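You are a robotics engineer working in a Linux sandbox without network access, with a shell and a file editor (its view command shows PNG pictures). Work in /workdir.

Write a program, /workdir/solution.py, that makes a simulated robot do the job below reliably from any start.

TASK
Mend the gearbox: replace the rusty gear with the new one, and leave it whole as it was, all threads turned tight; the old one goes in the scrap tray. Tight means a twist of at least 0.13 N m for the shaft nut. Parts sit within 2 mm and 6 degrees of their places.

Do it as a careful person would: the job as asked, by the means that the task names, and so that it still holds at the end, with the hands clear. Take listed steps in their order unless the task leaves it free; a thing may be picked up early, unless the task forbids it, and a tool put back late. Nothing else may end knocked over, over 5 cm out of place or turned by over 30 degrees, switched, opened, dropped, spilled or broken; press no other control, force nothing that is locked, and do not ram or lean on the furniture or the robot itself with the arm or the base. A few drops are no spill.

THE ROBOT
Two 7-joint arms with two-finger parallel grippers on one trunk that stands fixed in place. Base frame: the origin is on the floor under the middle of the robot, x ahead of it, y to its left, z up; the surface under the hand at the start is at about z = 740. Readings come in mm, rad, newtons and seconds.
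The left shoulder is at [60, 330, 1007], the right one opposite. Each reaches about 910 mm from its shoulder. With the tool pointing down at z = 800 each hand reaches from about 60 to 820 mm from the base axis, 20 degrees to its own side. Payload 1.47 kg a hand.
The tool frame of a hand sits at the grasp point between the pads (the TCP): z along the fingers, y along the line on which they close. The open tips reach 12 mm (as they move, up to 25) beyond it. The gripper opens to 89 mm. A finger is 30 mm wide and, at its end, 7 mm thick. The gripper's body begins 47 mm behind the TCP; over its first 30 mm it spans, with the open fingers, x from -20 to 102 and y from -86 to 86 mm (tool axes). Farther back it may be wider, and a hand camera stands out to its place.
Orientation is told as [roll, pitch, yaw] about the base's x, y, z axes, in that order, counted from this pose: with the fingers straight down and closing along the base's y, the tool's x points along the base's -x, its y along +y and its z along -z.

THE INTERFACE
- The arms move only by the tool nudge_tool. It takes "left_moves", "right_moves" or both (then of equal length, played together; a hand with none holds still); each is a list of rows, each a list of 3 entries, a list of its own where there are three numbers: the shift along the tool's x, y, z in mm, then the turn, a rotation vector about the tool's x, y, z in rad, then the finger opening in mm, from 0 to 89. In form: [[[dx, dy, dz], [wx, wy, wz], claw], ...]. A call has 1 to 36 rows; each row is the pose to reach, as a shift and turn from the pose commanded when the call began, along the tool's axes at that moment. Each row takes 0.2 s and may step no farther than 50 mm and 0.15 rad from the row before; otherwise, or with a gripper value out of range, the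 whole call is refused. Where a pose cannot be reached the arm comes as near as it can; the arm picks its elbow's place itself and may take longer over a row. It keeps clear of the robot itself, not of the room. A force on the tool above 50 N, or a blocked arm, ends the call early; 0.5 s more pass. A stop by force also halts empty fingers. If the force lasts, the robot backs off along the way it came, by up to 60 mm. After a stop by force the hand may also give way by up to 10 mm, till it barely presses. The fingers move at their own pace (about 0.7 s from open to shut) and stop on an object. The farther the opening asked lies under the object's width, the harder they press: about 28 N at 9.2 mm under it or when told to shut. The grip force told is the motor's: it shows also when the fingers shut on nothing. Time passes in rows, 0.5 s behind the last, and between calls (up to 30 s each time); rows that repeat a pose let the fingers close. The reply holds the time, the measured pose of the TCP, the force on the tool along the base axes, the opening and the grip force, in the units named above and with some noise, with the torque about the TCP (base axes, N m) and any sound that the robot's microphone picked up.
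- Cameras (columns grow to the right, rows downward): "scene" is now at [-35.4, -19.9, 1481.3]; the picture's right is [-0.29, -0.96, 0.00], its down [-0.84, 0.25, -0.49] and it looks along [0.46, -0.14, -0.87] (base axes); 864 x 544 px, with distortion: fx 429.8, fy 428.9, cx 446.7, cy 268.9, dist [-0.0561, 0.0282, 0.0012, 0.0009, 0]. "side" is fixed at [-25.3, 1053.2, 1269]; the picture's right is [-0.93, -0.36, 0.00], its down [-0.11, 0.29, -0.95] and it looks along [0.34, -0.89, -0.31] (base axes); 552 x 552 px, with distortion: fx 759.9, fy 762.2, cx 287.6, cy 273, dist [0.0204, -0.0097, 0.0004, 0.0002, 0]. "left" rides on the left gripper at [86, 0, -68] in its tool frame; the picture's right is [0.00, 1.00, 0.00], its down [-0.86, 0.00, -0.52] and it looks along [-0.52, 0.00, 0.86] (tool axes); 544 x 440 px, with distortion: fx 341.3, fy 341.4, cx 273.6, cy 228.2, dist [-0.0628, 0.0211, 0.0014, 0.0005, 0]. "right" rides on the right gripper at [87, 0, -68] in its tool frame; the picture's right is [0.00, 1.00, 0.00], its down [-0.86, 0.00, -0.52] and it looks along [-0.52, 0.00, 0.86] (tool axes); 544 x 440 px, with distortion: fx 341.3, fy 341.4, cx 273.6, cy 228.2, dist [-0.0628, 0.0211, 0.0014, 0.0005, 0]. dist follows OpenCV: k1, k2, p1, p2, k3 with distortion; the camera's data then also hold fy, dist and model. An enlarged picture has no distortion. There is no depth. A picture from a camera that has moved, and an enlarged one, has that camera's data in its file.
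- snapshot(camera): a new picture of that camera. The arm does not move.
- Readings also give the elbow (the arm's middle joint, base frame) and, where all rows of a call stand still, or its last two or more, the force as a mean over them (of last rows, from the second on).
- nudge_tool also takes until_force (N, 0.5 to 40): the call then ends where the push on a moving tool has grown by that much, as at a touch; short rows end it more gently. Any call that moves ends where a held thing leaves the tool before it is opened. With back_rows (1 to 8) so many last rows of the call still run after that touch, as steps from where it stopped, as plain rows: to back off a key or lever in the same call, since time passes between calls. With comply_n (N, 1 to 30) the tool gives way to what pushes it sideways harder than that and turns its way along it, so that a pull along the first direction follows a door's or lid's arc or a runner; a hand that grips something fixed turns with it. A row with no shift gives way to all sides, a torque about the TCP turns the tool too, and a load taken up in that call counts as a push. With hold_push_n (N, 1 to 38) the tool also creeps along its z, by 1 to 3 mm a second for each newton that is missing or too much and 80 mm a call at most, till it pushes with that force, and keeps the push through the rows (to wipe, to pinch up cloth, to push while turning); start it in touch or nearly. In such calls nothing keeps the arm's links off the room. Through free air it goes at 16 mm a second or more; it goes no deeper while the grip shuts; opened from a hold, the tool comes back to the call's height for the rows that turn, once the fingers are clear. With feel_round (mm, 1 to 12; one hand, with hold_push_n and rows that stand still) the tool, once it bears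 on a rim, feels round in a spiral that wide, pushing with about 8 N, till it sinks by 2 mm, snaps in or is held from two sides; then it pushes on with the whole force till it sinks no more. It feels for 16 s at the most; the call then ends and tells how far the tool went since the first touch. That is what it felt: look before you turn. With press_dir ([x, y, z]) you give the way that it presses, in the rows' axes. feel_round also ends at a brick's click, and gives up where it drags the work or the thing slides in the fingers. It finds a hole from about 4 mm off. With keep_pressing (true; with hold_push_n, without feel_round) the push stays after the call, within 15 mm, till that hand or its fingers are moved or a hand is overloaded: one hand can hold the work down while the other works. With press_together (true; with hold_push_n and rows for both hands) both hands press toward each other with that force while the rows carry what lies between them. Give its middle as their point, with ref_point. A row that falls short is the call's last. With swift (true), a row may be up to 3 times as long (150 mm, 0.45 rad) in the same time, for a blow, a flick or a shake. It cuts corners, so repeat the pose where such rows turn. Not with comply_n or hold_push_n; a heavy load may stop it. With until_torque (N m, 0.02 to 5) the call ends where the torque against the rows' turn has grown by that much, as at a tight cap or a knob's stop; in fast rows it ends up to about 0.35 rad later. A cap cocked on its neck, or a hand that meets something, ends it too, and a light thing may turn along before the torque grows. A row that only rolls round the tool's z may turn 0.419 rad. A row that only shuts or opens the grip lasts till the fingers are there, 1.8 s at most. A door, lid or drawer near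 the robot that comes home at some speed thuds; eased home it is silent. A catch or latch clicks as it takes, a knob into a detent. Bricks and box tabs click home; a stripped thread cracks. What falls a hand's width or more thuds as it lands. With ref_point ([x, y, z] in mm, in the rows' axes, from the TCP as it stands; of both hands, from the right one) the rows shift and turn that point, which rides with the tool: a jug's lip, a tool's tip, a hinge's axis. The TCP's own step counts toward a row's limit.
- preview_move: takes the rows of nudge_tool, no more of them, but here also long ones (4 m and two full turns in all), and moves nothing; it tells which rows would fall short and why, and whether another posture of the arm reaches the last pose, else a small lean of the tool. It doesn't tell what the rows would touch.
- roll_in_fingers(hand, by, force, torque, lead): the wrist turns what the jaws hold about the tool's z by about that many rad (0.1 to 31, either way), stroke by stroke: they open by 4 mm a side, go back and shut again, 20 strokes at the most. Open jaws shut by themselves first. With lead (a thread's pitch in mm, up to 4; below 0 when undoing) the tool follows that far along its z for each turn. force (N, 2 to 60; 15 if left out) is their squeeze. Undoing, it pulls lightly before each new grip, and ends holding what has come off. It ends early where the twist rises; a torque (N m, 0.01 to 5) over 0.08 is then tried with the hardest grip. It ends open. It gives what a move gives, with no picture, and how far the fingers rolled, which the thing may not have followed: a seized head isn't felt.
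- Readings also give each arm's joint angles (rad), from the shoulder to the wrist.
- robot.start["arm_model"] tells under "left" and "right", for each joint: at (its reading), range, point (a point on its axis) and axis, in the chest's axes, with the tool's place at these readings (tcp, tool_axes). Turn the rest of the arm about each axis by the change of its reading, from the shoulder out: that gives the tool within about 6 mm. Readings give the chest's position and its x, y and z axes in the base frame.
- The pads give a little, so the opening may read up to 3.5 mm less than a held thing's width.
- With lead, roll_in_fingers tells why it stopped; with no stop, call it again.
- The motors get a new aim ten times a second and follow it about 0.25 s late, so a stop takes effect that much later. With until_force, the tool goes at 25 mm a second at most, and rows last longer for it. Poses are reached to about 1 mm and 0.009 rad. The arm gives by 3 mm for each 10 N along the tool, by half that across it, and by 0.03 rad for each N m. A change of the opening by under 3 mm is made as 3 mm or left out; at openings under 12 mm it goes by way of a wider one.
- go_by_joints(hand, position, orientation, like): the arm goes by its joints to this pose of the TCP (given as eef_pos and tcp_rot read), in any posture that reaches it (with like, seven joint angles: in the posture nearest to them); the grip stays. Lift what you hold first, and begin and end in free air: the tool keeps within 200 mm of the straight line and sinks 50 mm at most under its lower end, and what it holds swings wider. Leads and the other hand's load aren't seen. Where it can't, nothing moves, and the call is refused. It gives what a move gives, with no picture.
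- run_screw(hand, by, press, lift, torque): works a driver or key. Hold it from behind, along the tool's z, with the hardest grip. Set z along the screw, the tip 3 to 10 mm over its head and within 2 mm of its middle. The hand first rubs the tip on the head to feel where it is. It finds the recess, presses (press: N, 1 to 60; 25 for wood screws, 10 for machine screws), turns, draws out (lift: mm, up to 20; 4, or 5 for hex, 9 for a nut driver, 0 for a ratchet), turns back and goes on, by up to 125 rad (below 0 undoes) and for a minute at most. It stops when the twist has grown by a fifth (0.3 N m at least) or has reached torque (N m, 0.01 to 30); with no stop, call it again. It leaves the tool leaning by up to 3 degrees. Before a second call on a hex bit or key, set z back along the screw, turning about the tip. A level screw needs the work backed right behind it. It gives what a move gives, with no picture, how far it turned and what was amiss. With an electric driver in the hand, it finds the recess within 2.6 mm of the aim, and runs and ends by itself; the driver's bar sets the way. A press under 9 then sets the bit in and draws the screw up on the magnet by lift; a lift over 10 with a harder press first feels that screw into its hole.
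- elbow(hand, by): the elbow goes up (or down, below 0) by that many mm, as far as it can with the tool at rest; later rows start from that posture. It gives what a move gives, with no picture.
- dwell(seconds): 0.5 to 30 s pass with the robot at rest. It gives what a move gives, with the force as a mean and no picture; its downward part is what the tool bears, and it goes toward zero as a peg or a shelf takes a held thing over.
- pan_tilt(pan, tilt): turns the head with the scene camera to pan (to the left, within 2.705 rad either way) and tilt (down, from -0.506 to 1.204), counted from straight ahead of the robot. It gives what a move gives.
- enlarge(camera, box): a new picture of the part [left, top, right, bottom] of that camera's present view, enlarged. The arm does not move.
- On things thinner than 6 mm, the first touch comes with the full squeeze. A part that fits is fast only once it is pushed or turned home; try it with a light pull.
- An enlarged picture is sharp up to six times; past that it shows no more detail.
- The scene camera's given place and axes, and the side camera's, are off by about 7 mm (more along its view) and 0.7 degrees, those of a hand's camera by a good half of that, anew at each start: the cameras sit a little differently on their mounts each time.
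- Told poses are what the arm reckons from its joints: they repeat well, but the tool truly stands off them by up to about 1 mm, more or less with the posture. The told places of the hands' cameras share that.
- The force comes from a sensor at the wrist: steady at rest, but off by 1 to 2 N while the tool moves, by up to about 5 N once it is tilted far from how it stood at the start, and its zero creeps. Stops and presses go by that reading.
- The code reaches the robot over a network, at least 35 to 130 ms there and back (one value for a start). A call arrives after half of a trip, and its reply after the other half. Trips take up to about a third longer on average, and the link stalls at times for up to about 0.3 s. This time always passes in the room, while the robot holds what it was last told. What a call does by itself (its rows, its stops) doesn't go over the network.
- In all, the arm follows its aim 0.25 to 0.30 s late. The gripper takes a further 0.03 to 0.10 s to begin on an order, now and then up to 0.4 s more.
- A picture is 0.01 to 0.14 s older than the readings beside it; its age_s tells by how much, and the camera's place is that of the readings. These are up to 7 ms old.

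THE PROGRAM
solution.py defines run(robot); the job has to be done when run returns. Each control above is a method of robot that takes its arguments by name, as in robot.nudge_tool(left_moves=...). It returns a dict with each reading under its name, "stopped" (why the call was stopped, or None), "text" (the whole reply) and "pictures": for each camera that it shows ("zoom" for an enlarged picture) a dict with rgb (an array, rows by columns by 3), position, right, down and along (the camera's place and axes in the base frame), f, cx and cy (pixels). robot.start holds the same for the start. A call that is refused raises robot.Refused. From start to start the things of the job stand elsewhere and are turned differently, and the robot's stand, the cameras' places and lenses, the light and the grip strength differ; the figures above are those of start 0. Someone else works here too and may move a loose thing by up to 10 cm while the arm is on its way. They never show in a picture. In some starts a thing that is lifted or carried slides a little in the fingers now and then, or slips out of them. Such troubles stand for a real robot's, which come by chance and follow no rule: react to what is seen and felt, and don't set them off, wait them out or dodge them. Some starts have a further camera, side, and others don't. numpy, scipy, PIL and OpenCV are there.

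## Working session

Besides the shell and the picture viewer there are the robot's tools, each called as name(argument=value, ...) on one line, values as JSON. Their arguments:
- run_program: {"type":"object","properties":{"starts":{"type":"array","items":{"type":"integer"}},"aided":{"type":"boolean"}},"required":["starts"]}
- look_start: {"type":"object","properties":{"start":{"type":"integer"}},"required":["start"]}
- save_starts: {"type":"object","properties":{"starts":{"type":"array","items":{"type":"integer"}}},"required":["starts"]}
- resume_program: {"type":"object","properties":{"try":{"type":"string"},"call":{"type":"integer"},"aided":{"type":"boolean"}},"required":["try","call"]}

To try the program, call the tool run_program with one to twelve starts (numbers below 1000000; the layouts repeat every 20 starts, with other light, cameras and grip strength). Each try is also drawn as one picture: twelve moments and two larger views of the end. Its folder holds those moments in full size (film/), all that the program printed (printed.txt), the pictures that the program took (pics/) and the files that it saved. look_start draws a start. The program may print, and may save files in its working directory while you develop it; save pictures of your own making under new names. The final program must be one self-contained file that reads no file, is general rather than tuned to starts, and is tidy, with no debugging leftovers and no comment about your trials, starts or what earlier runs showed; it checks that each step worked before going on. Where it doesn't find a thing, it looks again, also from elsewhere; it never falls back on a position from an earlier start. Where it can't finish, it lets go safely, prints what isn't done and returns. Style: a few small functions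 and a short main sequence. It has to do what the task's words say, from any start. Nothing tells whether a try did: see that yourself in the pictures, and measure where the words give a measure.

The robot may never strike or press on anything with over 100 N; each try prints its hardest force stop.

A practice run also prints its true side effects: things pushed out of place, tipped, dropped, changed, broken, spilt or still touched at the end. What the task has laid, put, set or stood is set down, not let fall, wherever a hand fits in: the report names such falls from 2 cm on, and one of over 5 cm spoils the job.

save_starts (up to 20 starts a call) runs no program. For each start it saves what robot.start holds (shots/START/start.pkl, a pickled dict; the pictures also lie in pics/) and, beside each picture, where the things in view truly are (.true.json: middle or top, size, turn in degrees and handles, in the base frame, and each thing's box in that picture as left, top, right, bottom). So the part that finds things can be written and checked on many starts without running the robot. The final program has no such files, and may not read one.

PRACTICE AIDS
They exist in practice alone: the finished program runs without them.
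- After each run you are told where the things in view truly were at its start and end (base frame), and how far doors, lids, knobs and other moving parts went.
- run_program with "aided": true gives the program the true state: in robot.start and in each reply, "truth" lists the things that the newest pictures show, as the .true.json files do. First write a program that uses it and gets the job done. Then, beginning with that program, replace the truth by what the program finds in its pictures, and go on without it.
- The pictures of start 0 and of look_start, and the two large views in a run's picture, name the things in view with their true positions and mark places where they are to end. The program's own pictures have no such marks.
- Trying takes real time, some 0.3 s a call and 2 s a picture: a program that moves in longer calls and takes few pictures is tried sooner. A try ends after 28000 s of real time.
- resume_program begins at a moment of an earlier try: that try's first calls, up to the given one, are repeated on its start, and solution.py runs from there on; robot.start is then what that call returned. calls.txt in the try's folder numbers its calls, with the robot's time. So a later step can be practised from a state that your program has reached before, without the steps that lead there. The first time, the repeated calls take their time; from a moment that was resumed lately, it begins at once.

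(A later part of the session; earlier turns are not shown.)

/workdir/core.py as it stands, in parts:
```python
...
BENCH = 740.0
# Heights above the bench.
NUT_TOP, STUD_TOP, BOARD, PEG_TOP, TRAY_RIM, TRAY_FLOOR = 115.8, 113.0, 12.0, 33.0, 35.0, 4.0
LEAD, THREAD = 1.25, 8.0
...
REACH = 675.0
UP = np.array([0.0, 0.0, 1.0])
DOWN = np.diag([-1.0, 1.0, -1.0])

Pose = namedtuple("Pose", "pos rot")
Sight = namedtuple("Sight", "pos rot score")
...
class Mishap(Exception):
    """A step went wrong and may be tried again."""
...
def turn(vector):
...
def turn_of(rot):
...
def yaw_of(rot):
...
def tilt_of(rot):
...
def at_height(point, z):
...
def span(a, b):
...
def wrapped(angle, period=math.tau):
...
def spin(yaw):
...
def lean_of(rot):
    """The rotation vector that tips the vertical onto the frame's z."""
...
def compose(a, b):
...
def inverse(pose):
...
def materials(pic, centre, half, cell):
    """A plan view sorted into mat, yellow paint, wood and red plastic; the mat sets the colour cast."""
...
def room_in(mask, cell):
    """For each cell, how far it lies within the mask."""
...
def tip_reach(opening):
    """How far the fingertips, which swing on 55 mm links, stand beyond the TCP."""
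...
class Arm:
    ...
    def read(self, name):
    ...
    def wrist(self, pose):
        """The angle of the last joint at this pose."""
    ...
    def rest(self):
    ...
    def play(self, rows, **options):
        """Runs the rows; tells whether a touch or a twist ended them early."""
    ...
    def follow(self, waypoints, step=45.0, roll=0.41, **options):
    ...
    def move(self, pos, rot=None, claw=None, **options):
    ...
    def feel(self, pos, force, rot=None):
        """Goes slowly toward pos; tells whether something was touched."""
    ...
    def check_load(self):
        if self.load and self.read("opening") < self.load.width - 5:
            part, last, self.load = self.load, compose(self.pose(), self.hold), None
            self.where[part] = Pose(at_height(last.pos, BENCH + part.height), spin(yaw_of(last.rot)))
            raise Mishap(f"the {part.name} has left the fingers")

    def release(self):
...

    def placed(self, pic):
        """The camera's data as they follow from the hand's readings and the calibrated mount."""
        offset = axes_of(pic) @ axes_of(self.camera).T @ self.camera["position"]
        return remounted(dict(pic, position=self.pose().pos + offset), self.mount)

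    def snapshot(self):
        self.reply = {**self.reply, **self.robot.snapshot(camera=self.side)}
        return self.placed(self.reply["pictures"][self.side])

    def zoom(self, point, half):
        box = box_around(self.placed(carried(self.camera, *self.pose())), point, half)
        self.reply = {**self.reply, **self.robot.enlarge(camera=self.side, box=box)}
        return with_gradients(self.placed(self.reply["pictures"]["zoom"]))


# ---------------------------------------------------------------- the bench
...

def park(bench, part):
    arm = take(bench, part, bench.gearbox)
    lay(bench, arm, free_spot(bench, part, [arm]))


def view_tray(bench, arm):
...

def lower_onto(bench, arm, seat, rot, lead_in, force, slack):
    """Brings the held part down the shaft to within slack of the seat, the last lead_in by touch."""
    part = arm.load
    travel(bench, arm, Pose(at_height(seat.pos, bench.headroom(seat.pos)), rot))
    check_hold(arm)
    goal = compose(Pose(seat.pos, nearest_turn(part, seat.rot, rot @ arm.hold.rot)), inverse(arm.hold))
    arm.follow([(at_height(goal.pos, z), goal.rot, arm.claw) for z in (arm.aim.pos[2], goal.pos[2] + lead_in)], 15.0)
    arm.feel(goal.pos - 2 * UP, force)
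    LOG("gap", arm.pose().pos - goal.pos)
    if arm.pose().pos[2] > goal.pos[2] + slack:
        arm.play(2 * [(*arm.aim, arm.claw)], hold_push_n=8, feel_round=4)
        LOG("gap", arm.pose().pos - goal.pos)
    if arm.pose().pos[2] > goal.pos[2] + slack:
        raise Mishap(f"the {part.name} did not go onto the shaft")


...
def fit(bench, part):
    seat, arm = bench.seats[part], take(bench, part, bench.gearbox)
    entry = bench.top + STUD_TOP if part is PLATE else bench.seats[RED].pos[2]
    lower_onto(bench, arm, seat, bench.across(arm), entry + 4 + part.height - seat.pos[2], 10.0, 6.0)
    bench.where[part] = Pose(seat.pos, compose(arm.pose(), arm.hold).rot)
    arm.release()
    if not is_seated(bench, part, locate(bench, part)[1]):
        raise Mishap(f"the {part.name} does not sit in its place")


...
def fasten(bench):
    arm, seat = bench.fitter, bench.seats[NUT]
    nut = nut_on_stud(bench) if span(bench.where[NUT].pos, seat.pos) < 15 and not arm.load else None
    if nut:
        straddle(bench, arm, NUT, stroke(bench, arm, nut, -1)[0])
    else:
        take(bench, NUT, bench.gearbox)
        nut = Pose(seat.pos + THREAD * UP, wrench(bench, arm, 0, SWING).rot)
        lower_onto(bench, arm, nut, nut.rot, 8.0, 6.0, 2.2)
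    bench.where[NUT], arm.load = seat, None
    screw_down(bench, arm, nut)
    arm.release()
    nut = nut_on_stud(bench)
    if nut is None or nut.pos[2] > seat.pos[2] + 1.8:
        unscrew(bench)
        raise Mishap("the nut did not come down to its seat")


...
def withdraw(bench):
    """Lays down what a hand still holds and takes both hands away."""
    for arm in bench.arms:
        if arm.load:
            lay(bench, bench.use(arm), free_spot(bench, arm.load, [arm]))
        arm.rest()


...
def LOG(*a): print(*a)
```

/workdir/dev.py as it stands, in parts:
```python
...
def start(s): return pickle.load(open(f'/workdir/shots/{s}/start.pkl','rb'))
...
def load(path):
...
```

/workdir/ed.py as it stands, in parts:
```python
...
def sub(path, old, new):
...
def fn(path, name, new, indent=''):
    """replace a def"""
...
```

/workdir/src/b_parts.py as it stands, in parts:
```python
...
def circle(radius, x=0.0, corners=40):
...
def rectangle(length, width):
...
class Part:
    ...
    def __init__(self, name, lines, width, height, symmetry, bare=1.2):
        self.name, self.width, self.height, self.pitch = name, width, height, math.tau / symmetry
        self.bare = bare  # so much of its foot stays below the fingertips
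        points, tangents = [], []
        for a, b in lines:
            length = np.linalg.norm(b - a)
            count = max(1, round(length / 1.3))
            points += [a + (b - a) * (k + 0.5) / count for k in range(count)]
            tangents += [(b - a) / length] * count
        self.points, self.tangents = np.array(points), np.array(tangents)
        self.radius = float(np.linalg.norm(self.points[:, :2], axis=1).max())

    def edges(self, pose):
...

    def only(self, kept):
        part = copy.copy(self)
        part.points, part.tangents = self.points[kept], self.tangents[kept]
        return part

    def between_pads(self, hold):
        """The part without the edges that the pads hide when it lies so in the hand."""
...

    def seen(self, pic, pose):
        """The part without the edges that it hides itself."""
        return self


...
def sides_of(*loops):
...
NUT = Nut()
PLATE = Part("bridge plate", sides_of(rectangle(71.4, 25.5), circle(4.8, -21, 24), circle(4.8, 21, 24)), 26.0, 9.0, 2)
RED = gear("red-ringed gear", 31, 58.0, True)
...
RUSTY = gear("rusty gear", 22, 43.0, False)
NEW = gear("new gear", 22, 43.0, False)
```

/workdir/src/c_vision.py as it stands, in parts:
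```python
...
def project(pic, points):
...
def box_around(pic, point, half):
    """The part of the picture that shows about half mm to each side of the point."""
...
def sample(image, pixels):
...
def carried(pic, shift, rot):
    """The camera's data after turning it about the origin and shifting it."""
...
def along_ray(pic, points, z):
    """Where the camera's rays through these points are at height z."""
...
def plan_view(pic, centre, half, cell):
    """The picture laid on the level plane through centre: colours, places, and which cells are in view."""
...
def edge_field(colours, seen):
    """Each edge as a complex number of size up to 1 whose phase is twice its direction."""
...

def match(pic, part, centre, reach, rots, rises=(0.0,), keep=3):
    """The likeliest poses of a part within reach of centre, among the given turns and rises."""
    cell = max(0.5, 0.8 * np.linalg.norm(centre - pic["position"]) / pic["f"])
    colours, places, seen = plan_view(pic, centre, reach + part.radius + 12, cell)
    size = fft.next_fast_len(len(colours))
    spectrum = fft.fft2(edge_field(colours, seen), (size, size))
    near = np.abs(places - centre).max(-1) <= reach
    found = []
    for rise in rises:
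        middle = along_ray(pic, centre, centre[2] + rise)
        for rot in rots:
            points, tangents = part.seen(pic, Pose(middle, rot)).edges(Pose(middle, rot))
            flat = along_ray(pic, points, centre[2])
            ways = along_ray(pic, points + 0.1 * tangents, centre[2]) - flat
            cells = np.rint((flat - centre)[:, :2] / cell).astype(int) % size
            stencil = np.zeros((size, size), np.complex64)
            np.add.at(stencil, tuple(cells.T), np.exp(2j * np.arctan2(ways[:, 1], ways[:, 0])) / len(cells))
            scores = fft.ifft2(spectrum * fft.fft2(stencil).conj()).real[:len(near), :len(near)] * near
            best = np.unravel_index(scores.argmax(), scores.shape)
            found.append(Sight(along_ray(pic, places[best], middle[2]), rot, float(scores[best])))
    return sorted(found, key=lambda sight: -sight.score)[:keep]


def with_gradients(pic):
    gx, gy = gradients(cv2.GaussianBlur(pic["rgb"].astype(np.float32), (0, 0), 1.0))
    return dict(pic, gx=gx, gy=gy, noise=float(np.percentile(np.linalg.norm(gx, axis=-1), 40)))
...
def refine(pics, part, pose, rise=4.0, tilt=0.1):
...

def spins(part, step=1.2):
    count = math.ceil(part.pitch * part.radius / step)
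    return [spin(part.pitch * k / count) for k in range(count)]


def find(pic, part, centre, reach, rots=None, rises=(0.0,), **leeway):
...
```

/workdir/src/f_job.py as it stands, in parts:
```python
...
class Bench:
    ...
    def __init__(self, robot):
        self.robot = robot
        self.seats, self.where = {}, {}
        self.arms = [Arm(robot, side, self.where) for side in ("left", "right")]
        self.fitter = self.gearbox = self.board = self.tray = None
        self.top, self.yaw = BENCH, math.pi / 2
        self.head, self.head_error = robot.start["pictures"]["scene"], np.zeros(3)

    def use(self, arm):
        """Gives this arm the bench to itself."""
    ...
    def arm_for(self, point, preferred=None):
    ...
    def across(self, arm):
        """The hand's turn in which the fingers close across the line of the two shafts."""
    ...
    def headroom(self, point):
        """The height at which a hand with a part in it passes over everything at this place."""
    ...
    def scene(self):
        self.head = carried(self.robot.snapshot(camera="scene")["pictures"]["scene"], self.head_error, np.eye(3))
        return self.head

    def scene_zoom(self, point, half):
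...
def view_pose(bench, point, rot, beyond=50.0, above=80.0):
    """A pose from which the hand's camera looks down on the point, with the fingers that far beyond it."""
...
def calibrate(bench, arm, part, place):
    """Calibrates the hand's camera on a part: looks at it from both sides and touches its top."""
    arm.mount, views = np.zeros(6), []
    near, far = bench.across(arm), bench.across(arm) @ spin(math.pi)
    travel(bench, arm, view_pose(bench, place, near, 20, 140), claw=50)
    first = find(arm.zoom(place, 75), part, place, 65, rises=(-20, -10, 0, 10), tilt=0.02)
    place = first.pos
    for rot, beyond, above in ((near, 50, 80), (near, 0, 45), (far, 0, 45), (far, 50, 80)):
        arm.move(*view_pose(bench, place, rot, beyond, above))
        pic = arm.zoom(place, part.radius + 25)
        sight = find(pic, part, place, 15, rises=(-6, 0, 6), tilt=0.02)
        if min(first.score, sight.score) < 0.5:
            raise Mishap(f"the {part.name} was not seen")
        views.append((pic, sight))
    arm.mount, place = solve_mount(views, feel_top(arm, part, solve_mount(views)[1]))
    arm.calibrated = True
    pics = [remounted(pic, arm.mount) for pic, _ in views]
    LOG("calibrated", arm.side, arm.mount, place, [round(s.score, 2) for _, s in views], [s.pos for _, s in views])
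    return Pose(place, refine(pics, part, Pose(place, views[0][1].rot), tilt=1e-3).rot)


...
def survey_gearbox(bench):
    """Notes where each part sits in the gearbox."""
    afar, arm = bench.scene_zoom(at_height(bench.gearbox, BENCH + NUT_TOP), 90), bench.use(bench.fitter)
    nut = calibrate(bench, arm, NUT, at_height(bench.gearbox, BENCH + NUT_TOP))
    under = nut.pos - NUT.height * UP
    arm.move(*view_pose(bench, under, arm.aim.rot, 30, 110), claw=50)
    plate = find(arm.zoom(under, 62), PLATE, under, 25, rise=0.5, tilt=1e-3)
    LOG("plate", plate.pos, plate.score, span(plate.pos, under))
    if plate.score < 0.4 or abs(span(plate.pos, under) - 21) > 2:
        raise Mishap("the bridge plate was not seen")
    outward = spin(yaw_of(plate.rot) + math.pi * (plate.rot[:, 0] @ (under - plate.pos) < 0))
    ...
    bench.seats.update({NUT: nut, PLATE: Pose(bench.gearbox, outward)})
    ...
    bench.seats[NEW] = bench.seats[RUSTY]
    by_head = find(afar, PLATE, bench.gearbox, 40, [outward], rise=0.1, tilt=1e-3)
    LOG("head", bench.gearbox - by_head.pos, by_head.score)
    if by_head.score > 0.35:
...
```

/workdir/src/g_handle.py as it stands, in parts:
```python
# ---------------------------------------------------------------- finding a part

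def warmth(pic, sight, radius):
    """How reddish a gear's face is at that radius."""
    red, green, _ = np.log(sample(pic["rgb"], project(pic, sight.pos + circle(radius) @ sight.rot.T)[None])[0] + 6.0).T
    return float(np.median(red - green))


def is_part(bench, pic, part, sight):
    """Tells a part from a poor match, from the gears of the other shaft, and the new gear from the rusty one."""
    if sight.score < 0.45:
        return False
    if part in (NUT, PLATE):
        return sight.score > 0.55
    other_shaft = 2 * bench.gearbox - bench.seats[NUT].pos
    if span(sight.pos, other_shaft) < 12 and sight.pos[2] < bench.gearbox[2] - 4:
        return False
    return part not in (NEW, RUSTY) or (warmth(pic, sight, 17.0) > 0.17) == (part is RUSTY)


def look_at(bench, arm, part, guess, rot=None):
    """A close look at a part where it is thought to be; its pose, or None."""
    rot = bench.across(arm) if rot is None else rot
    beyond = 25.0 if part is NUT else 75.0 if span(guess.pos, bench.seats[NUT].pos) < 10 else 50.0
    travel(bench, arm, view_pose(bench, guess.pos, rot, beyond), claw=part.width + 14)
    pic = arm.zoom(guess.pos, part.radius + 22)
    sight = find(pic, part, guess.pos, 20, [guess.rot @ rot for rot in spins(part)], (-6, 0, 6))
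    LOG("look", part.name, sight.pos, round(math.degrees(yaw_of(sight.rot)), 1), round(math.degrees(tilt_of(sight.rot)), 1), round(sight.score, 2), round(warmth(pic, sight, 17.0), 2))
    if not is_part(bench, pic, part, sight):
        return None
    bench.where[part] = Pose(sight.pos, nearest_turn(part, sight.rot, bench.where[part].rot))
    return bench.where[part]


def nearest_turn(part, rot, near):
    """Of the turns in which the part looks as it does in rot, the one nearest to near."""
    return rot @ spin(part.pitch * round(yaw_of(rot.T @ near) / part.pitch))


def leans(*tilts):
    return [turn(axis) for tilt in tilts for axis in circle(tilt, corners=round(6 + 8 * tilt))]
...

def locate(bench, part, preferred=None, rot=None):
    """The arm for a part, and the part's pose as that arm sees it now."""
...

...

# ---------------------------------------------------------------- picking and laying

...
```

View /workdir/mine/c1.png

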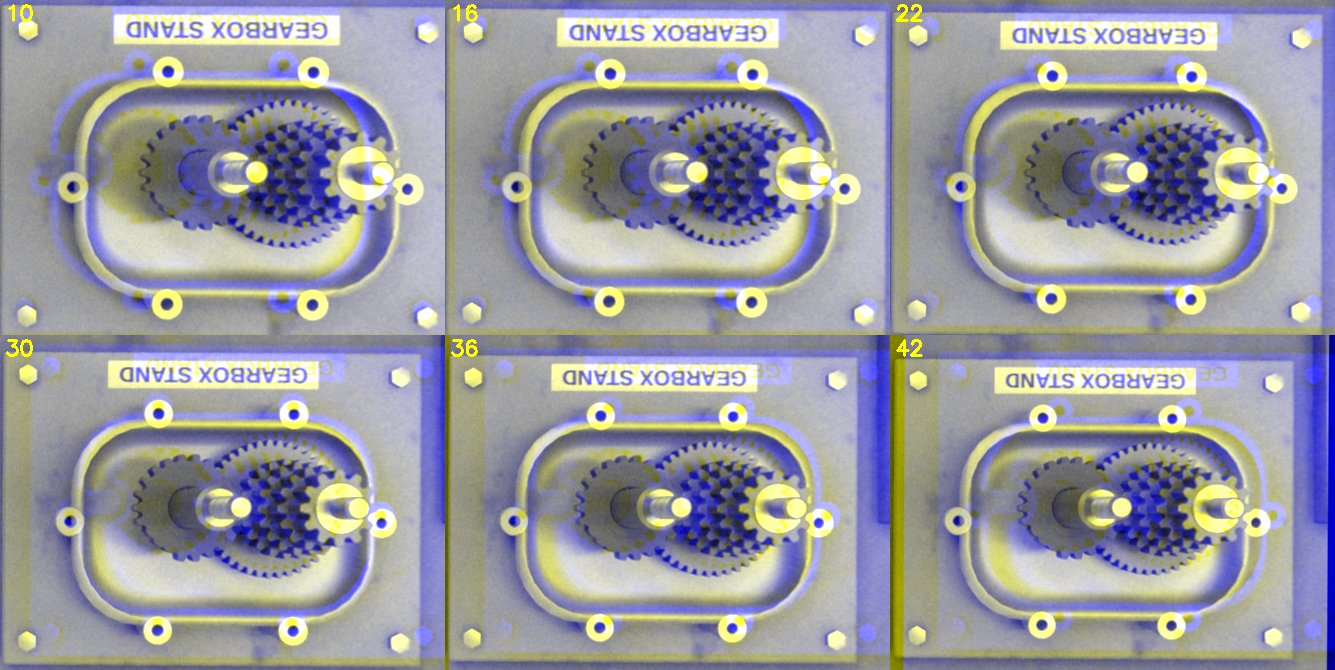

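```bash
cd /workdir && python3 - <<'E'
from ed import *
sub('b','''        self.radius = float(''','''        self.hull = np.vstack([self.points, self.points * [1, 1, 0] - height * UP])
        self.radius = float(''')
sub('b','''    def only(self''','''    def body(self, pose):
        return pose.pos + self.hull @ pose.rot.T

    def spins(self, rot, step=1.2):
        """The turns about its own axis in which the part looks different, step mm apart at its rim."""
        count = math.ceil(self.pitch * self.radius / step)
        return [rot @ spin(self.pitch * k / count) for k in range(count)]

    def lying(self):
        """The turns in which the part may lie on a level surface."""
        return self.spins(LEVEL, 1.8)

    def only(self''')
sub('b','''    def seen(self, pic, pose):
        rays''','''    def lying(self):
        on_side = [spin(yaw) @ turn([1.68, 0, 0]) for yaw in np.arange(0, math.tau, 0.17)]
        return super().lying() + self.spins(turn([math.pi, 0, 0]), 1.8) + on_side

    def seen(self, pic, pose):
        rays''')
sub('a','UP = np.array([0.0, 0.0, 1.0])\n','UP, LEVEL = np.array([0.0, 0.0, 1.0]), np.eye(3)\n')
fn('c','match','''
def match(pic, part, centre, reach, rots, rises=(0.0,), keep=3):
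    """The likeliest poses of a part whose middle is within reach of centre, among the given turns and rises."""
    cell = max(0.5, 0.8 * np.linalg.norm(centre - pic["position"]) / pic["f"])
    colours, places, seen = plan_view(pic, centre, reach + part.radius + 12, cell)
    size = fft.next_fast_len(len(colours))
    spectrum = fft.fft2(edge_field(colours, seen), (size, size))
    near = np.abs(places - centre).max(-1) <= reach
    found = []
    for rise in rises:
        middle = along_ray(pic, centre, centre[2] + rise)
        for rot in rots:
            top = rot[:, 2] * part.height / 2
            pose = Pose(middle + top, rot)
            points, tangents = part.seen(pic, pose).edges(pose)
            flat = along_ray(pic, points, centre[2])
            ways = along_ray(pic, points + 0.1 * tangents, centre[2]) - flat
            cells = np.rint((flat - centre)[:, :2] / cell).astype(int) % size
            stencil = np.zeros((size, size), np.complex64)
            np.add.at(stencil, tuple(cells.T), np.exp(2j * np.arctan2(ways[:, 1], ways[:, 0])) / len(cells))
            scores = fft.ifft2(spectrum * fft.fft2(stencil).conj()).real[:len(near), :len(near)] * near
            best = np.unravel_index(scores.argmax(), scores.shape)
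            found.append(Sight(along_ray(pic, places[best], middle[2]) + top, rot, float(scores[best])))
    return sorted(found, key=lambda sight: -sight.score)[:keep]
''')
s=open('src/c_vision.py').read()
s=s[:s.index('def spins')]+'''def find(pic, part, guess, reach, rots=None, rises=(0.0,), **leeway):
    """The best fit of a part within reach of a guessed pose."""
    guesses = match(pic, part, part.middle(guess), reach, rots or part.spins(guess.rot), rises, keep=5)
    return max((refine([pic], part, guess, **leeway) for guess in guesses), key=lambda sight: sight.score)


'''
open('src/c_vision.py','w').write(s)
sub('f','part, place, 65, rises','part, Pose(place, LEVEL), 65, rises')
sub('f','part, place, 15, rises','part, Pose(place, LEVEL), 15, rises')
sub('f','PLATE, under, 25,','PLATE, Pose(under, LEVEL), 25,')
sub('f','PLATE, bench.gearbox, 40,','PLATE, bench.seats[PLATE], 40,')
s=open('src/f_job.py').read().replace('np.eye(3)','LEVEL'); open('src/f_job.py','w').write(s)
sub('h','np.eye(3)','LEVEL')

sub('e','> 4\n','> 10\n')
sub('e','''    def placed(self''','''    def settle(self):
        """Lets the arm come to rest, and draws the reckoned aim toward where it stands."""
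        self.reply = self.robot.dwell(seconds=0.5)
        pos, rot = self.pose()
        self.aim = Pose(0.3 * self.aim.pos + 0.7 * pos, turn(turn_of(rot @ self.aim.rot.T) / 2) @ self.aim.rot)
        self.check_load()

    def placed(self''')
sub('e','''        self.reply = {**self.reply, **self.robot.snapshot(camera=self.side)}
        return self.placed(self.reply["pictures"][self.side])
''','''        self.settle()
        return self.placed(self.robot.snapshot(camera=self.side)["pictures"][self.side])
''')
fn('e','zoom','''
    def zoom(self, point, half):
        self.settle()
        box = box_around(self.placed(carried(self.camera, *self.pose())), point, half)
        return with_gradients(self.placed(self.robot.enlarge(camera=self.side, box=box)["pictures"]["zoom"]))
''','    ')
sub('e','''Pose(at_height(last.pos, BENCH + part.height), spin(yaw_of(last.rot)))''','''Pose(at_height(last.pos, BENCH + part.height), spin(yaw_of(last.rot)))''')

s=open('src/g_handle.py').read()
loc=s[s.index('def locate'):s.index('# ---------------------------------------------------------------- picking')]
open('src/g_handle.py','w').write('''# ---------------------------------------------------------------- finding a part

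def tint(pic, points):
    """How reddish and how yellowish the picture is at these points."""
    red, green, blue = np.log(sample(pic["rgb"], project(pic, points)[None])[0] + 6.0).T
    return float(np.median(red - green)), float(np.median(green - blue))


def is_part(bench, pic, part, sight, least):
    """Tells a part from a poor match, from the gears of the other shaft, and from things of another colour."""
    middle = part.middle(sight)
    if sight.score < least or not -8 < middle[2] - bench.top < 130:
        return False
    if part is NUT:
        return tint(pic, middle + circle(7.0))[1] > 0.25
    if span(middle, 2 * bench.gearbox - bench.seats[NUT].pos) < 12 and middle[2] < bench.gearbox[2] - 10:
        return False
    warmth, _ = tint(pic, sight.pos + circle(17.0) @ sight.rot.T)
    return warmth > 0.02 if part is RUSTY else warmth < 0.1 or part is not NEW


def on_shaft(bench, pose):
    return span(pose.pos, bench.seats[NUT].pos) < 8


def nearest_turn(part, rot, near):
    """Of the turns in which the part looks as it does in rot, the one nearest to near."""
    return rot @ spin(part.pitch * round(yaw_of(rot.T @ near) / part.pitch))


def look_at(bench, arm, part, guess, rot=None):
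    """A close look at a part where it is thought to be; its pose, or None."""
    rot = bench.across(arm) if rot is None else rot
    beyond = 25.0 if part is NUT else 75.0 if on_shaft(bench, guess) else 50.0
    travel(bench, arm, view_pose(bench, guess.pos, rot, beyond), claw=part.width + 14)
    pic = arm.zoom(guess.pos, part.radius + 22)
    sight = find(pic, part, guess, 20, part.spins(guess.rot) + part.lying() * (part is NUT), (-6, 0, 6))
    sight = refine([pic], part, sight)
    LOG("look", part.name, part.middle(sight), round(math.degrees(yaw_of(sight.rot)), 1), round(math.degrees(tilt_of(sight.rot)), 1), round(sight.score, 2), np.round(tint(pic, sight.pos + circle(7 if part is NUT else 17)), 2))
    if not is_part(bench, pic, part, sight, 0.55 if part in (NUT, PLATE) else 0.42):
        return None
    rot = spin(yaw_of(sight.rot)) if tilt_of(sight.rot) < 0.06 else sight.rot
    bench.where[part] = Pose(sight.pos, nearest_turn(part, rot, bench.where[part].rot))
    return bench.where[part]


def leaning(part, *tilts):
    """Turns of a part that leans by these angles, to any side."""
    return [rot for tilt in tilts for axis in circle(tilt, corners=round(5 + 14 * tilt)) for rot in part.spins(turn(axis), 2.2)]


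def guesses_in(bench, pic, part, centre, reach, rots, rises):
    """The one or two likeliest places of a part in a wide picture."""
    centre = at_height(centre, bench.top + part.height / 2)
    sights = [refine([pic], part, guess, 10.0, 0.3) for guess in match(pic, part, centre, reach, rots, rises, keep=20)]
    sights = sorted((sight for sight in sights if is_part(bench, pic, part, sight, 0.4)), key=lambda sight: -sight.score)
    LOG("guess", part.name, len(rots), [(part.middle(s).round(), round(math.degrees(tilt_of(s.rot))), round(s.score, 2)) for s in sights[:1]])
    return sights[:1] + [sight for sight in sights if span(sight.pos, sights[0].pos) > 20][:1]


def search(bench, arm, part):
    """Guesses for a lost part with the side to look from: near its last place, on the gearbox, then anywhere."""
    last, box = at_height(bench.where[part].pos, bench.top), at_height(bench.gearbox, bench.top + 30)
    for rot in (bench.across(arm), bench.across(arm) @ spin(math.pi)):
        travel(bench, bench.use(arm), view_pose(bench, last, rot, -40, 240), claw=89)
        pic = with_gradients(arm.snapshot())
        yield from ((guess, rot) for guess in guesses_in(bench, pic, part, last, 130, part.lying(), (0, 14)))
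        if span(last, box) < 200:
            travel(bench, bench.use(arm), view_pose(bench, box, rot, 0, 200), claw=89)
            pic = arm.zoom(box, 105)
            for rots in (part.lying(), leaning(part, 0.35, 0.7)):
                yield from ((guess, rot) for guess in guesses_in(bench, pic, part, box, 100, rots, range(10, 120, 15)))
    for shift in circle(170, corners=6):
        pic = bench.scene_zoom(last + shift, 150)
        yield from ((guess, None) for guess in guesses_in(bench, pic, part, last + shift, 150, part.lying(), (6,)))


'''+loc+'''# ---------------------------------------------------------------- planning a grip

def obstacles(bench, but):
    """Points on the upper edges of the gearbox, the tray and the other parts."""
    shaft = [circle(r, 21) + z * UP for r, z in ((4, STUD_TOP), (8, 92), (12, 39))]
    cluster = [circle(r, -21) + z * UP for r, z in ((4, 104), (14, 92), (19, 66), (22, 53), (31, 39))]
    rounded = np.sign(circle(1, corners=90)) * np.abs(circle(1, corners=90)) ** 0.6
    bosses = [circle(6, corners=8) + [x, y, 30] for x, y, _ in np.vstack([rectangle(60, 98), rectangle(140, 0)[:2]])]
    case = [rounded * [69, 46, 0] + 30 * UP, rounded * [65, 42, 0] + 30 * UP]
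    stand = [np.mgrid[-100:101:10, -75:76:10, 10:11].reshape(3, -1).T]
    gearbox = at_height(bench.gearbox, bench.top) + np.vstack(shaft + cluster + bosses + case + stand) @ bench.seats[PLATE].rot.T
    rim = bench.tray.pos + np.vstack([np.linspace(a, b, 20) for a, b in sides_of(rectangle(158, 128))]) @ bench.tray.rot.T
    return np.vstack([gearbox, rim] + [part.edges(pose)[0][::3] for part, pose in bench.where.items() if part is not but])


def lowest_of(rot, claw):
    """The height of the hand's lowest corner above its TCP."""
    tips = rectangle(30, claw + 14) - tip_reach(claw) * UP
    body = np.vstack([rectangle(40, 172), rectangle(40, 60) - [86, 0, 0]]) + 44 * UP
    return float((np.vstack([tips, body]) @ rot[2]).min())


def clash(points, hand, claw):
    """How deep the hand would cut into the points as it comes along its fingers to this pose."""
    x, y, z = ((points - hand.pos) @ hand.rot).T
    out = np.abs(y) - claw / 2
    fingers = np.interp(out, [-3, -2, 8, 9, 17, 42, 43], [999, -tip_reach(claw), -tip_reach(claw), -8, -8, 40, 999])
    underside = np.minimum(np.where(np.abs(x) < 17, fingers, 999), np.where((x > -108) & (x < 40) & (out < 45), 44, 999))
    return float(np.max(z - underside, initial=0.0))


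def righting(hold):
    """The hand's lean that brings a part held so as near to upright as the hand's shape allows over the bench."""
    x, y, z = hold[:, 2]
    return turn([np.clip(math.atan2(y, math.hypot(x, z)), -0.6, 0.6), 0, 0]) @ turn([0, np.clip(-math.atan2(x, z), -0.45, 0.9), 0])


def grip_height(bench, part):
    """How far above a part's top the TCP stands in the grip; at the seat the gripper's body must clear the stud."""
    return max(tip_reach(part.width) + part.bare - part.height, bench.top + STUD_TOP - 45 - bench.seats[part].pos[2])


def grip_poses(bench, arm, part, pose):
    """The hand's poses in which the pads would meet the part squarely, each with how far it is from the usual one."""
    usual = pose.rot @ bench.seats[part].rot.T @ bench.across(arm)
    usual = nearest_turn(part, pose.rot, bench.across(arm)) if part is NUT else usual
    loose, height = not on_shaft(bench, pose), grip_height(bench, part) + part.height / 2
    on_side = part is NUT and abs(pose.rot[2, 2]) < 0.7
    for angle in np.arange(0, math.tau - 0.01, part.pitch / (1 + on_side)):
        for dip in np.arange(0, math.tau - 0.01, math.tau / 24) if loose else [0.0]:
            rot = usual @ spin(angle) @ turn([0, dip, 0])
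            for aside in (0, -8, 8)[:1 + 2 * loose] * (tilt_of(rot) < 0.95):
                oddness = 0.3 * abs(wrapped(angle)) * (tilt_of(pose.rot) < 0.3) + 2 * (dip > 0) + abs(aside) / 6
                yield Pose(part.middle(pose) + rot @ [aside, 0, height], rot), oddness


def plan_grip(bench, arm, part, pose):
    """The best grip: deep on the part, clear of other things, able to right it, and unlike any that has failed."""
    points, floor = obstacles(bench, part), max(part.body(pose)[:, 2].min(), bench.top)
    points = points[np.linalg.norm(points - pose.pos, axis=1) < 150]
    plans = []
    for hand, cost in grip_poses(bench, arm, part, pose):
        sunk = floor + 1 - hand.pos[2] - lowest_of(hand.rot, part.width)
        back = max(clash(points, hand, part.width + 12), sunk / hand.rot[2, 2])
        hold = hand.rot.T @ pose.rot
        cost += back + 2 * tilt_of(hand.rot) + 10 * tilt_of(righting(hold) @ hold) + 99 * (abs(arm.wrist(hand)) > 2.7)
        cost += 3 * sum(span(pos, pose.pos) < 4 and np.abs(rot - hand.rot).max() < 0.4 for pos, rot in bench.failed)
        plans.append((cost, back, Pose(hand.pos + back * hand.rot[:, 2], hand.rot)))
    cost, back, hand = min(plans, key=lambda plan: plan[0])
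    if cost > 0.3: LOG("plan", round(cost, 1), "back", round(back, 1), "yaw", round(math.degrees(yaw_of(hand.rot))), "tilt", round(math.degrees(tilt_of(hand.rot))), "dip", round(math.degrees(tilt_of(hand.rot.T @ pose.rot))), (part.middle(pose) - hand.pos) @ hand.rot)
    return hand


# ---------------------------------------------------------------- picking and laying

def straddle(bench, arm, part, hand):
    """Brings the open fingers down to both sides of a part."""
    travel(bench, arm, Pose(hand.pos + hand.rot[:, 2] * (part.height + 2), hand.rot), part.width + 12)
    if arm.feel(hand.pos, 6.0) and np.linalg.norm(arm.aim.pos - hand.pos) > 6:
        raise Mishap(f"the fingers met something on the way to the {part.name}")


def check_grip(arm, part):
    if not -3.5 < arm.read("opening") - part.width < 5:
        raise Mishap(f"the fingers did not close on the {part.name}")


def pick(bench, arm, part, pose):
    hand = plan_grip(bench, arm, part, pose)
    bench.failed.append(Pose(pose.pos, hand.rot))
    straddle(bench, arm, part, hand)
    arm.move(arm.aim.pos, claw=part.width - 12)
    check_grip(arm, part)
    bench.failed.pop()
    arm.load, arm.hold = part, compose(inverse(arm.pose()), pose)
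    if span(pose.pos, bench.gearbox) < 100:
        arm.move(at_height(arm.aim.pos, bench.headroom(pose.pos)), step=10.0)


def is_level(hold):
    return tilt_of(hold.rot) < 0.1 and abs(hold.pos[0]) < 5


def take(bench, part, goal, level=True):
    """Gets the part into the hand that reaches the goal; to change hands or level it, it is laid down between."""
    taker = bench.arm_for(goal)
    for _ in range(7):
        holder = next((arm for arm in bench.arms if arm.load), None)
        if holder is taker and (is_level(holder.hold) or not level):
            return taker
        if holder:
            lay(bench, holder, free_spot(bench, holder, taker))
        arm, pose = locate(bench, part, taker)
        pick(bench, arm, part, pose)
    raise Mishap(f"the {part.name} could not be taken up level")


def check_hold(arm):
    """Measures how the part lies in the fingers, which centre it between them."""
    pic = arm.zoom(compose(arm.pose(), arm.hold).pos, arm.load.radius + 8)
    part, hand = arm.load, arm.pose()
    rots = [hand.rot @ turn([0, dip, 0]) @ arm.hold.rot @ spin(angle)
            for dip in np.linspace(-0.45, 0.45, 7) for angle in np.linspace(-0.12, 0.12, 7)]
    sight = find(pic, part.between_pads(arm.hold), compose(hand, arm.hold), 9, rots, (-6, -3, 0), rise=10.0)
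    guess = compose(hand, arm.hold); LOG("hold", part.name, compose(inverse(hand), sight).pos, (sight.pos - guess.pos) @ hand.rot, np.degrees(turn_of(sight.rot @ guess.rot.T) @ hand.rot).round(1), round(sight.score, 2))
    if sight.score > 0.4:
        pos, rot = compose(inverse(hand), sight)
        rot, dip = nearest_turn(part, rot, arm.hold.rot), lean_of(rot)[1]
        arm.hold = Pose(pos * [1, 0, 1], turn([0, dip * (abs(dip) > 0.025), 0]) @ spin(yaw_of(rot)))
    return sight.score > 0.4 and is_level(arm.hold)


def laying_pose(arm, place, rot):
    """The hand's pose in which the held part, as upright as may be, or a fingertip just touches the place."""
    hand = Pose(np.zeros(3), rot @ righting(arm.hold.rot))
    held = compose(hand, arm.hold)
    low = min(arm.load.body(held)[:, 2].min(), lowest_of(hand.rot, arm.load.width))
    return Pose(place - at_height(arm.load.middle(held), low), hand.rot)


def bare_places(bench, part, arms):
    """Bare places on the mat or the board, in front of the gearbox, that these arms reach; the best first."""
    masks, places = materials(bench.scene(), at_height(bench.gearbox, bench.top), 480, 4.0)
    table = cv2.morphologyEx(masks["mat"], cv2.MORPH_CLOSE, np.ones((1, 101), np.uint8))
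    on_mat = np.minimum(room_in(masks["mat"], 4.0), room_in(table, 4.0) - 12)
    on_board = room_in(masks["wood"], 4.0) * (np.linalg.norm(places - bench.board, axis=-1) < 260) - 8
    room = np.maximum(on_mat, on_board) - part.radius
    places = places + (on_board > on_mat)[..., None] * BOARD * UP
    costs = np.linalg.norm((places - bench.gearbox)[..., :2], axis=-1) + 25 * np.maximum(26 - room, 0)
    for arm in arms:
        stretch = np.linalg.norm(places[..., :2] - arm.shoulder, axis=-1)
        costs += np.where((stretch < 260) | (stretch > REACH - 20), np.inf, np.maximum(np.abs(stretch - 450) - 130, 0))
    costs[(room < 12) | (places[..., 0] > bench.gearbox[0] - 60)] = np.inf
    return places.reshape(-1, 3)[np.argsort(costs, axis=None)[:np.isfinite(costs).sum()]]


def free_spot(bench, arm, taker):
    """A place where the arm can lay its part down and the taker can pick it up."""
    part, points = arm.load, obstacles(bench, arm.load)
    laying = laying_pose(arm, np.zeros(3), bench.across(arm))
    taking = Pose(UP * tip_reach(part.width), bench.across(taker))
    for _ in range(2):
        for place in bare_places(bench, part, {arm, taker}):
            apart = np.linalg.norm((points - place)[:, :2], axis=1).min() > part.radius + 10
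            if apart and not any(clash(points - place, hand, part.width + 20) for hand in (laying, taking)):
                LOG("spot", part.name, place)
                return place
        arm.rest()
    raise Mishap(f"there is no room to lay the {part.name} down")


def lay(bench, arm, place, rot=None, guarded=12.0):
    """Sets the held part down on the place, by touch."""
    part, hand = arm.load, laying_pose(arm, place, bench.across(arm) if rot is None else rot)
    travel(bench, bench.use(arm), Pose(hand.pos + guarded * UP, hand.rot))
    if not arm.feel(hand.pos - 8 * UP, 3.0) or arm.aim.pos[2] > hand.pos[2] + 9:
        raise Mishap(f"the {part.name} did not come to rest where it should")
    bench.where[part] = compose(hand, arm.hold)
    arm.release()


''')
fn('h','park','''
def park(bench, part):
    arm = take(bench, part, bench.gearbox, level=False)
    lay(bench, arm, free_spot(bench, arm, arm))
''')
sub('h','lay(bench, bench.use(arm), free_spot(bench, arm.load, [arm]))','lay(bench, arm, free_spot(bench, arm, arm))')
fn('h','lower_onto','''
def lower_onto(bench, arm, seat, rot, entries, slack):
    """Brings the held part down to within slack of the seat; it creeps where its foot meets one of the entries."""
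    part = arm.load
    travel(bench, arm, Pose(at_height(seat.pos, bench.headroom(seat.pos)), rot))
    if not check_hold(arm):
        park(bench, part)
        raise Mishap(f"the {part.name} had shifted in the fingers")
    goal = compose(Pose(seat.pos, nearest_turn(part, seat.rot, rot @ arm.hold.rot)), inverse(arm.hold))
    gaps = [entry + part.height - seat.pos[2] for entry in entries]
    arm.follow([(at_height(goal.pos, z), goal.rot, arm.claw) for z in (arm.aim.pos[2], goal.pos[2] + gaps[0] + 4)], 15.0)
    ladder = [gaps[0] + 2.5]
    while ladder[-1] > -2:
        ladder.append(ladder[-1] - (1.5 if any(-3 < ladder[-1] - gap < 5 for gap in gaps + [-2]) else 4.0))
    arm.play([(goal.pos + gap * UP, goal.rot, arm.claw) for gap in ladder], until_force=5.0)
    LOG("gap", arm.pose().pos - goal.pos)
    if arm.pose().pos[2] > goal.pos[2] + slack:
        arm.play(2 * [(*arm.aim, arm.claw)], hold_push_n=8, feel_round=4)
        LOG("gap2", arm.pose().pos - goal.pos)
    if arm.pose().pos[2] > goal.pos[2] + slack:
        raise Mishap(f"the {part.name} did not go onto the shaft")
''')
sub('h','''    entry = bench.top + STUD_TOP if part is PLATE else bench.seats[RED].pos[2]
    lower_onto(bench, arm, seat, bench.across(arm), entry + 4 + part.height - seat.pos[2], 10.0, 6.0)
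''','''    entries = [STUD_TOP, PIN_TOP] if part is PLATE else [SHOULDER]
    lower_onto(bench, arm, seat, bench.across(arm), entries, 6.0)
''')
sub('h','gaps = [entry + part','gaps = [bench.top + entry + part')
sub('h','lower_onto(bench, arm, nut, nut.rot, 8.0, 6.0, 2.2)','lower_onto(bench, arm, nut, nut.rot, [STUD_TOP], 2.2)')
sub('a','NUT_TOP, STUD_TOP, BOARD, PEG_TOP, TRAY_RIM, TRAY_FLOOR = 115.8, 113.0, 12.0, 33.0, 35.0, 4.0','NUT_TOP, STUD_TOP, PIN_TOP, SHOULDER = 116.0, 113.0, 104.0, 92.0\nBOARD, PEG_TOP, TRAY_RIM, TRAY_FLOOR = 12.0, 33.0, 35.0, 4.0')
sub('f','self.seats, self.where = {}, {}','self.seats, self.where, self.failed = {}, {}, []')
E
cat > inj.py <<'E'

import random
_travel, _rng, _dropped = travel, random.Random(), {}
def travel(bench, arm, goal, claw=None):
    part = arm.load
    key = (part, span(goal.pos, bench.gearbox) < 50) if part else None
    if part and span(arm.aim.pos, goal.pos) > 50 and key not in _dropped:
        _dropped[key] = 1
        if _rng.random() < (0.9 if part is NUT else 0.5):
            k = _rng.uniform(0.05, 0.95)
            p = arm.aim.pos + k * (goal.pos - arm.aim.pos)
            _travel(bench, arm, Pose(at_height(p, bench.headroom(p)), arm.aim.rot))
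            LOG("INJECT", part.name, arm.aim.pos - at_height(bench.gearbox, 740))
            v = (goal.pos - p) * [1, 1, 0]; v = v / np.linalg.norm(v) * _rng.uniform(0, 15)
            q = at_height(p + v, max(bench.headroom(p + v), arm.aim.pos[2]))
            arm.play([(q, arm.aim.rot, part.width + 8), (q, arm.aim.rot, part.width + 8), (q, arm.aim.rot, part.width + 8), (q, arm.aim.rot, part.width - 12)])
            arm.move(arm.aim.pos, claw=part.width - 12)
    _travel(bench, arm, goal, claw)
_run = run
def run(robot):
    _rng.seed(SEED + float(robot.start["left_eef_pos"][0]) + float(robot.start["pictures"]["scene"]["f"]))
    _run(robot)
SEED = 1
E
cat > rep <<'E'
#!/usr/bin/env python3
"""one line per drop / setback"""
import sys,re,glob
for d in sorted(glob.glob(f'/workdir/runs/{sys.argv[1]}*')):
    L=open(d+'/log.txt').read().split('\n'); print('==',d.split('/')[-1], [l for l in L if l.startswith('STEP')][-1])
    for i,l in enumerate(L):
        m=re.match(r'MISHAP the (.*) has left',l)
        if m:
            j=next((k for k in range(i+1,len(L)) if "'until_force': 6.0" in L[k]),len(L)-1)
            t=[x for x in L[:j] if 'TRUE '+m[1] in x]
            g=re.search(r'bridge plate \[(.*?), (.*?),',next(x for x in L if 'TRUE bridge' in x)); c=re.search(r'\[(.*?), (.*?), (.*?)\] (.*?) (.*)',t[-1])
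            print(' ','inj' if any('INJECT' in x for x in L[i-6:i]) else 'SLIP',m[1],'-> rel',int(float(c[1])-float(g[1])),int(float(c[2])-float(g[2])),int(float(c[3])-740),'tilt',c[5],'guesses',sum(x.startswith('guess') for x in L[i:j]),'line',i)
        elif l.startswith(('MISHAP','gap2')): print('    ',l[:70],i)
E
chmod +x rep; ./mk inj.py; python3 -c "import core"
```

```text
(no output)
```

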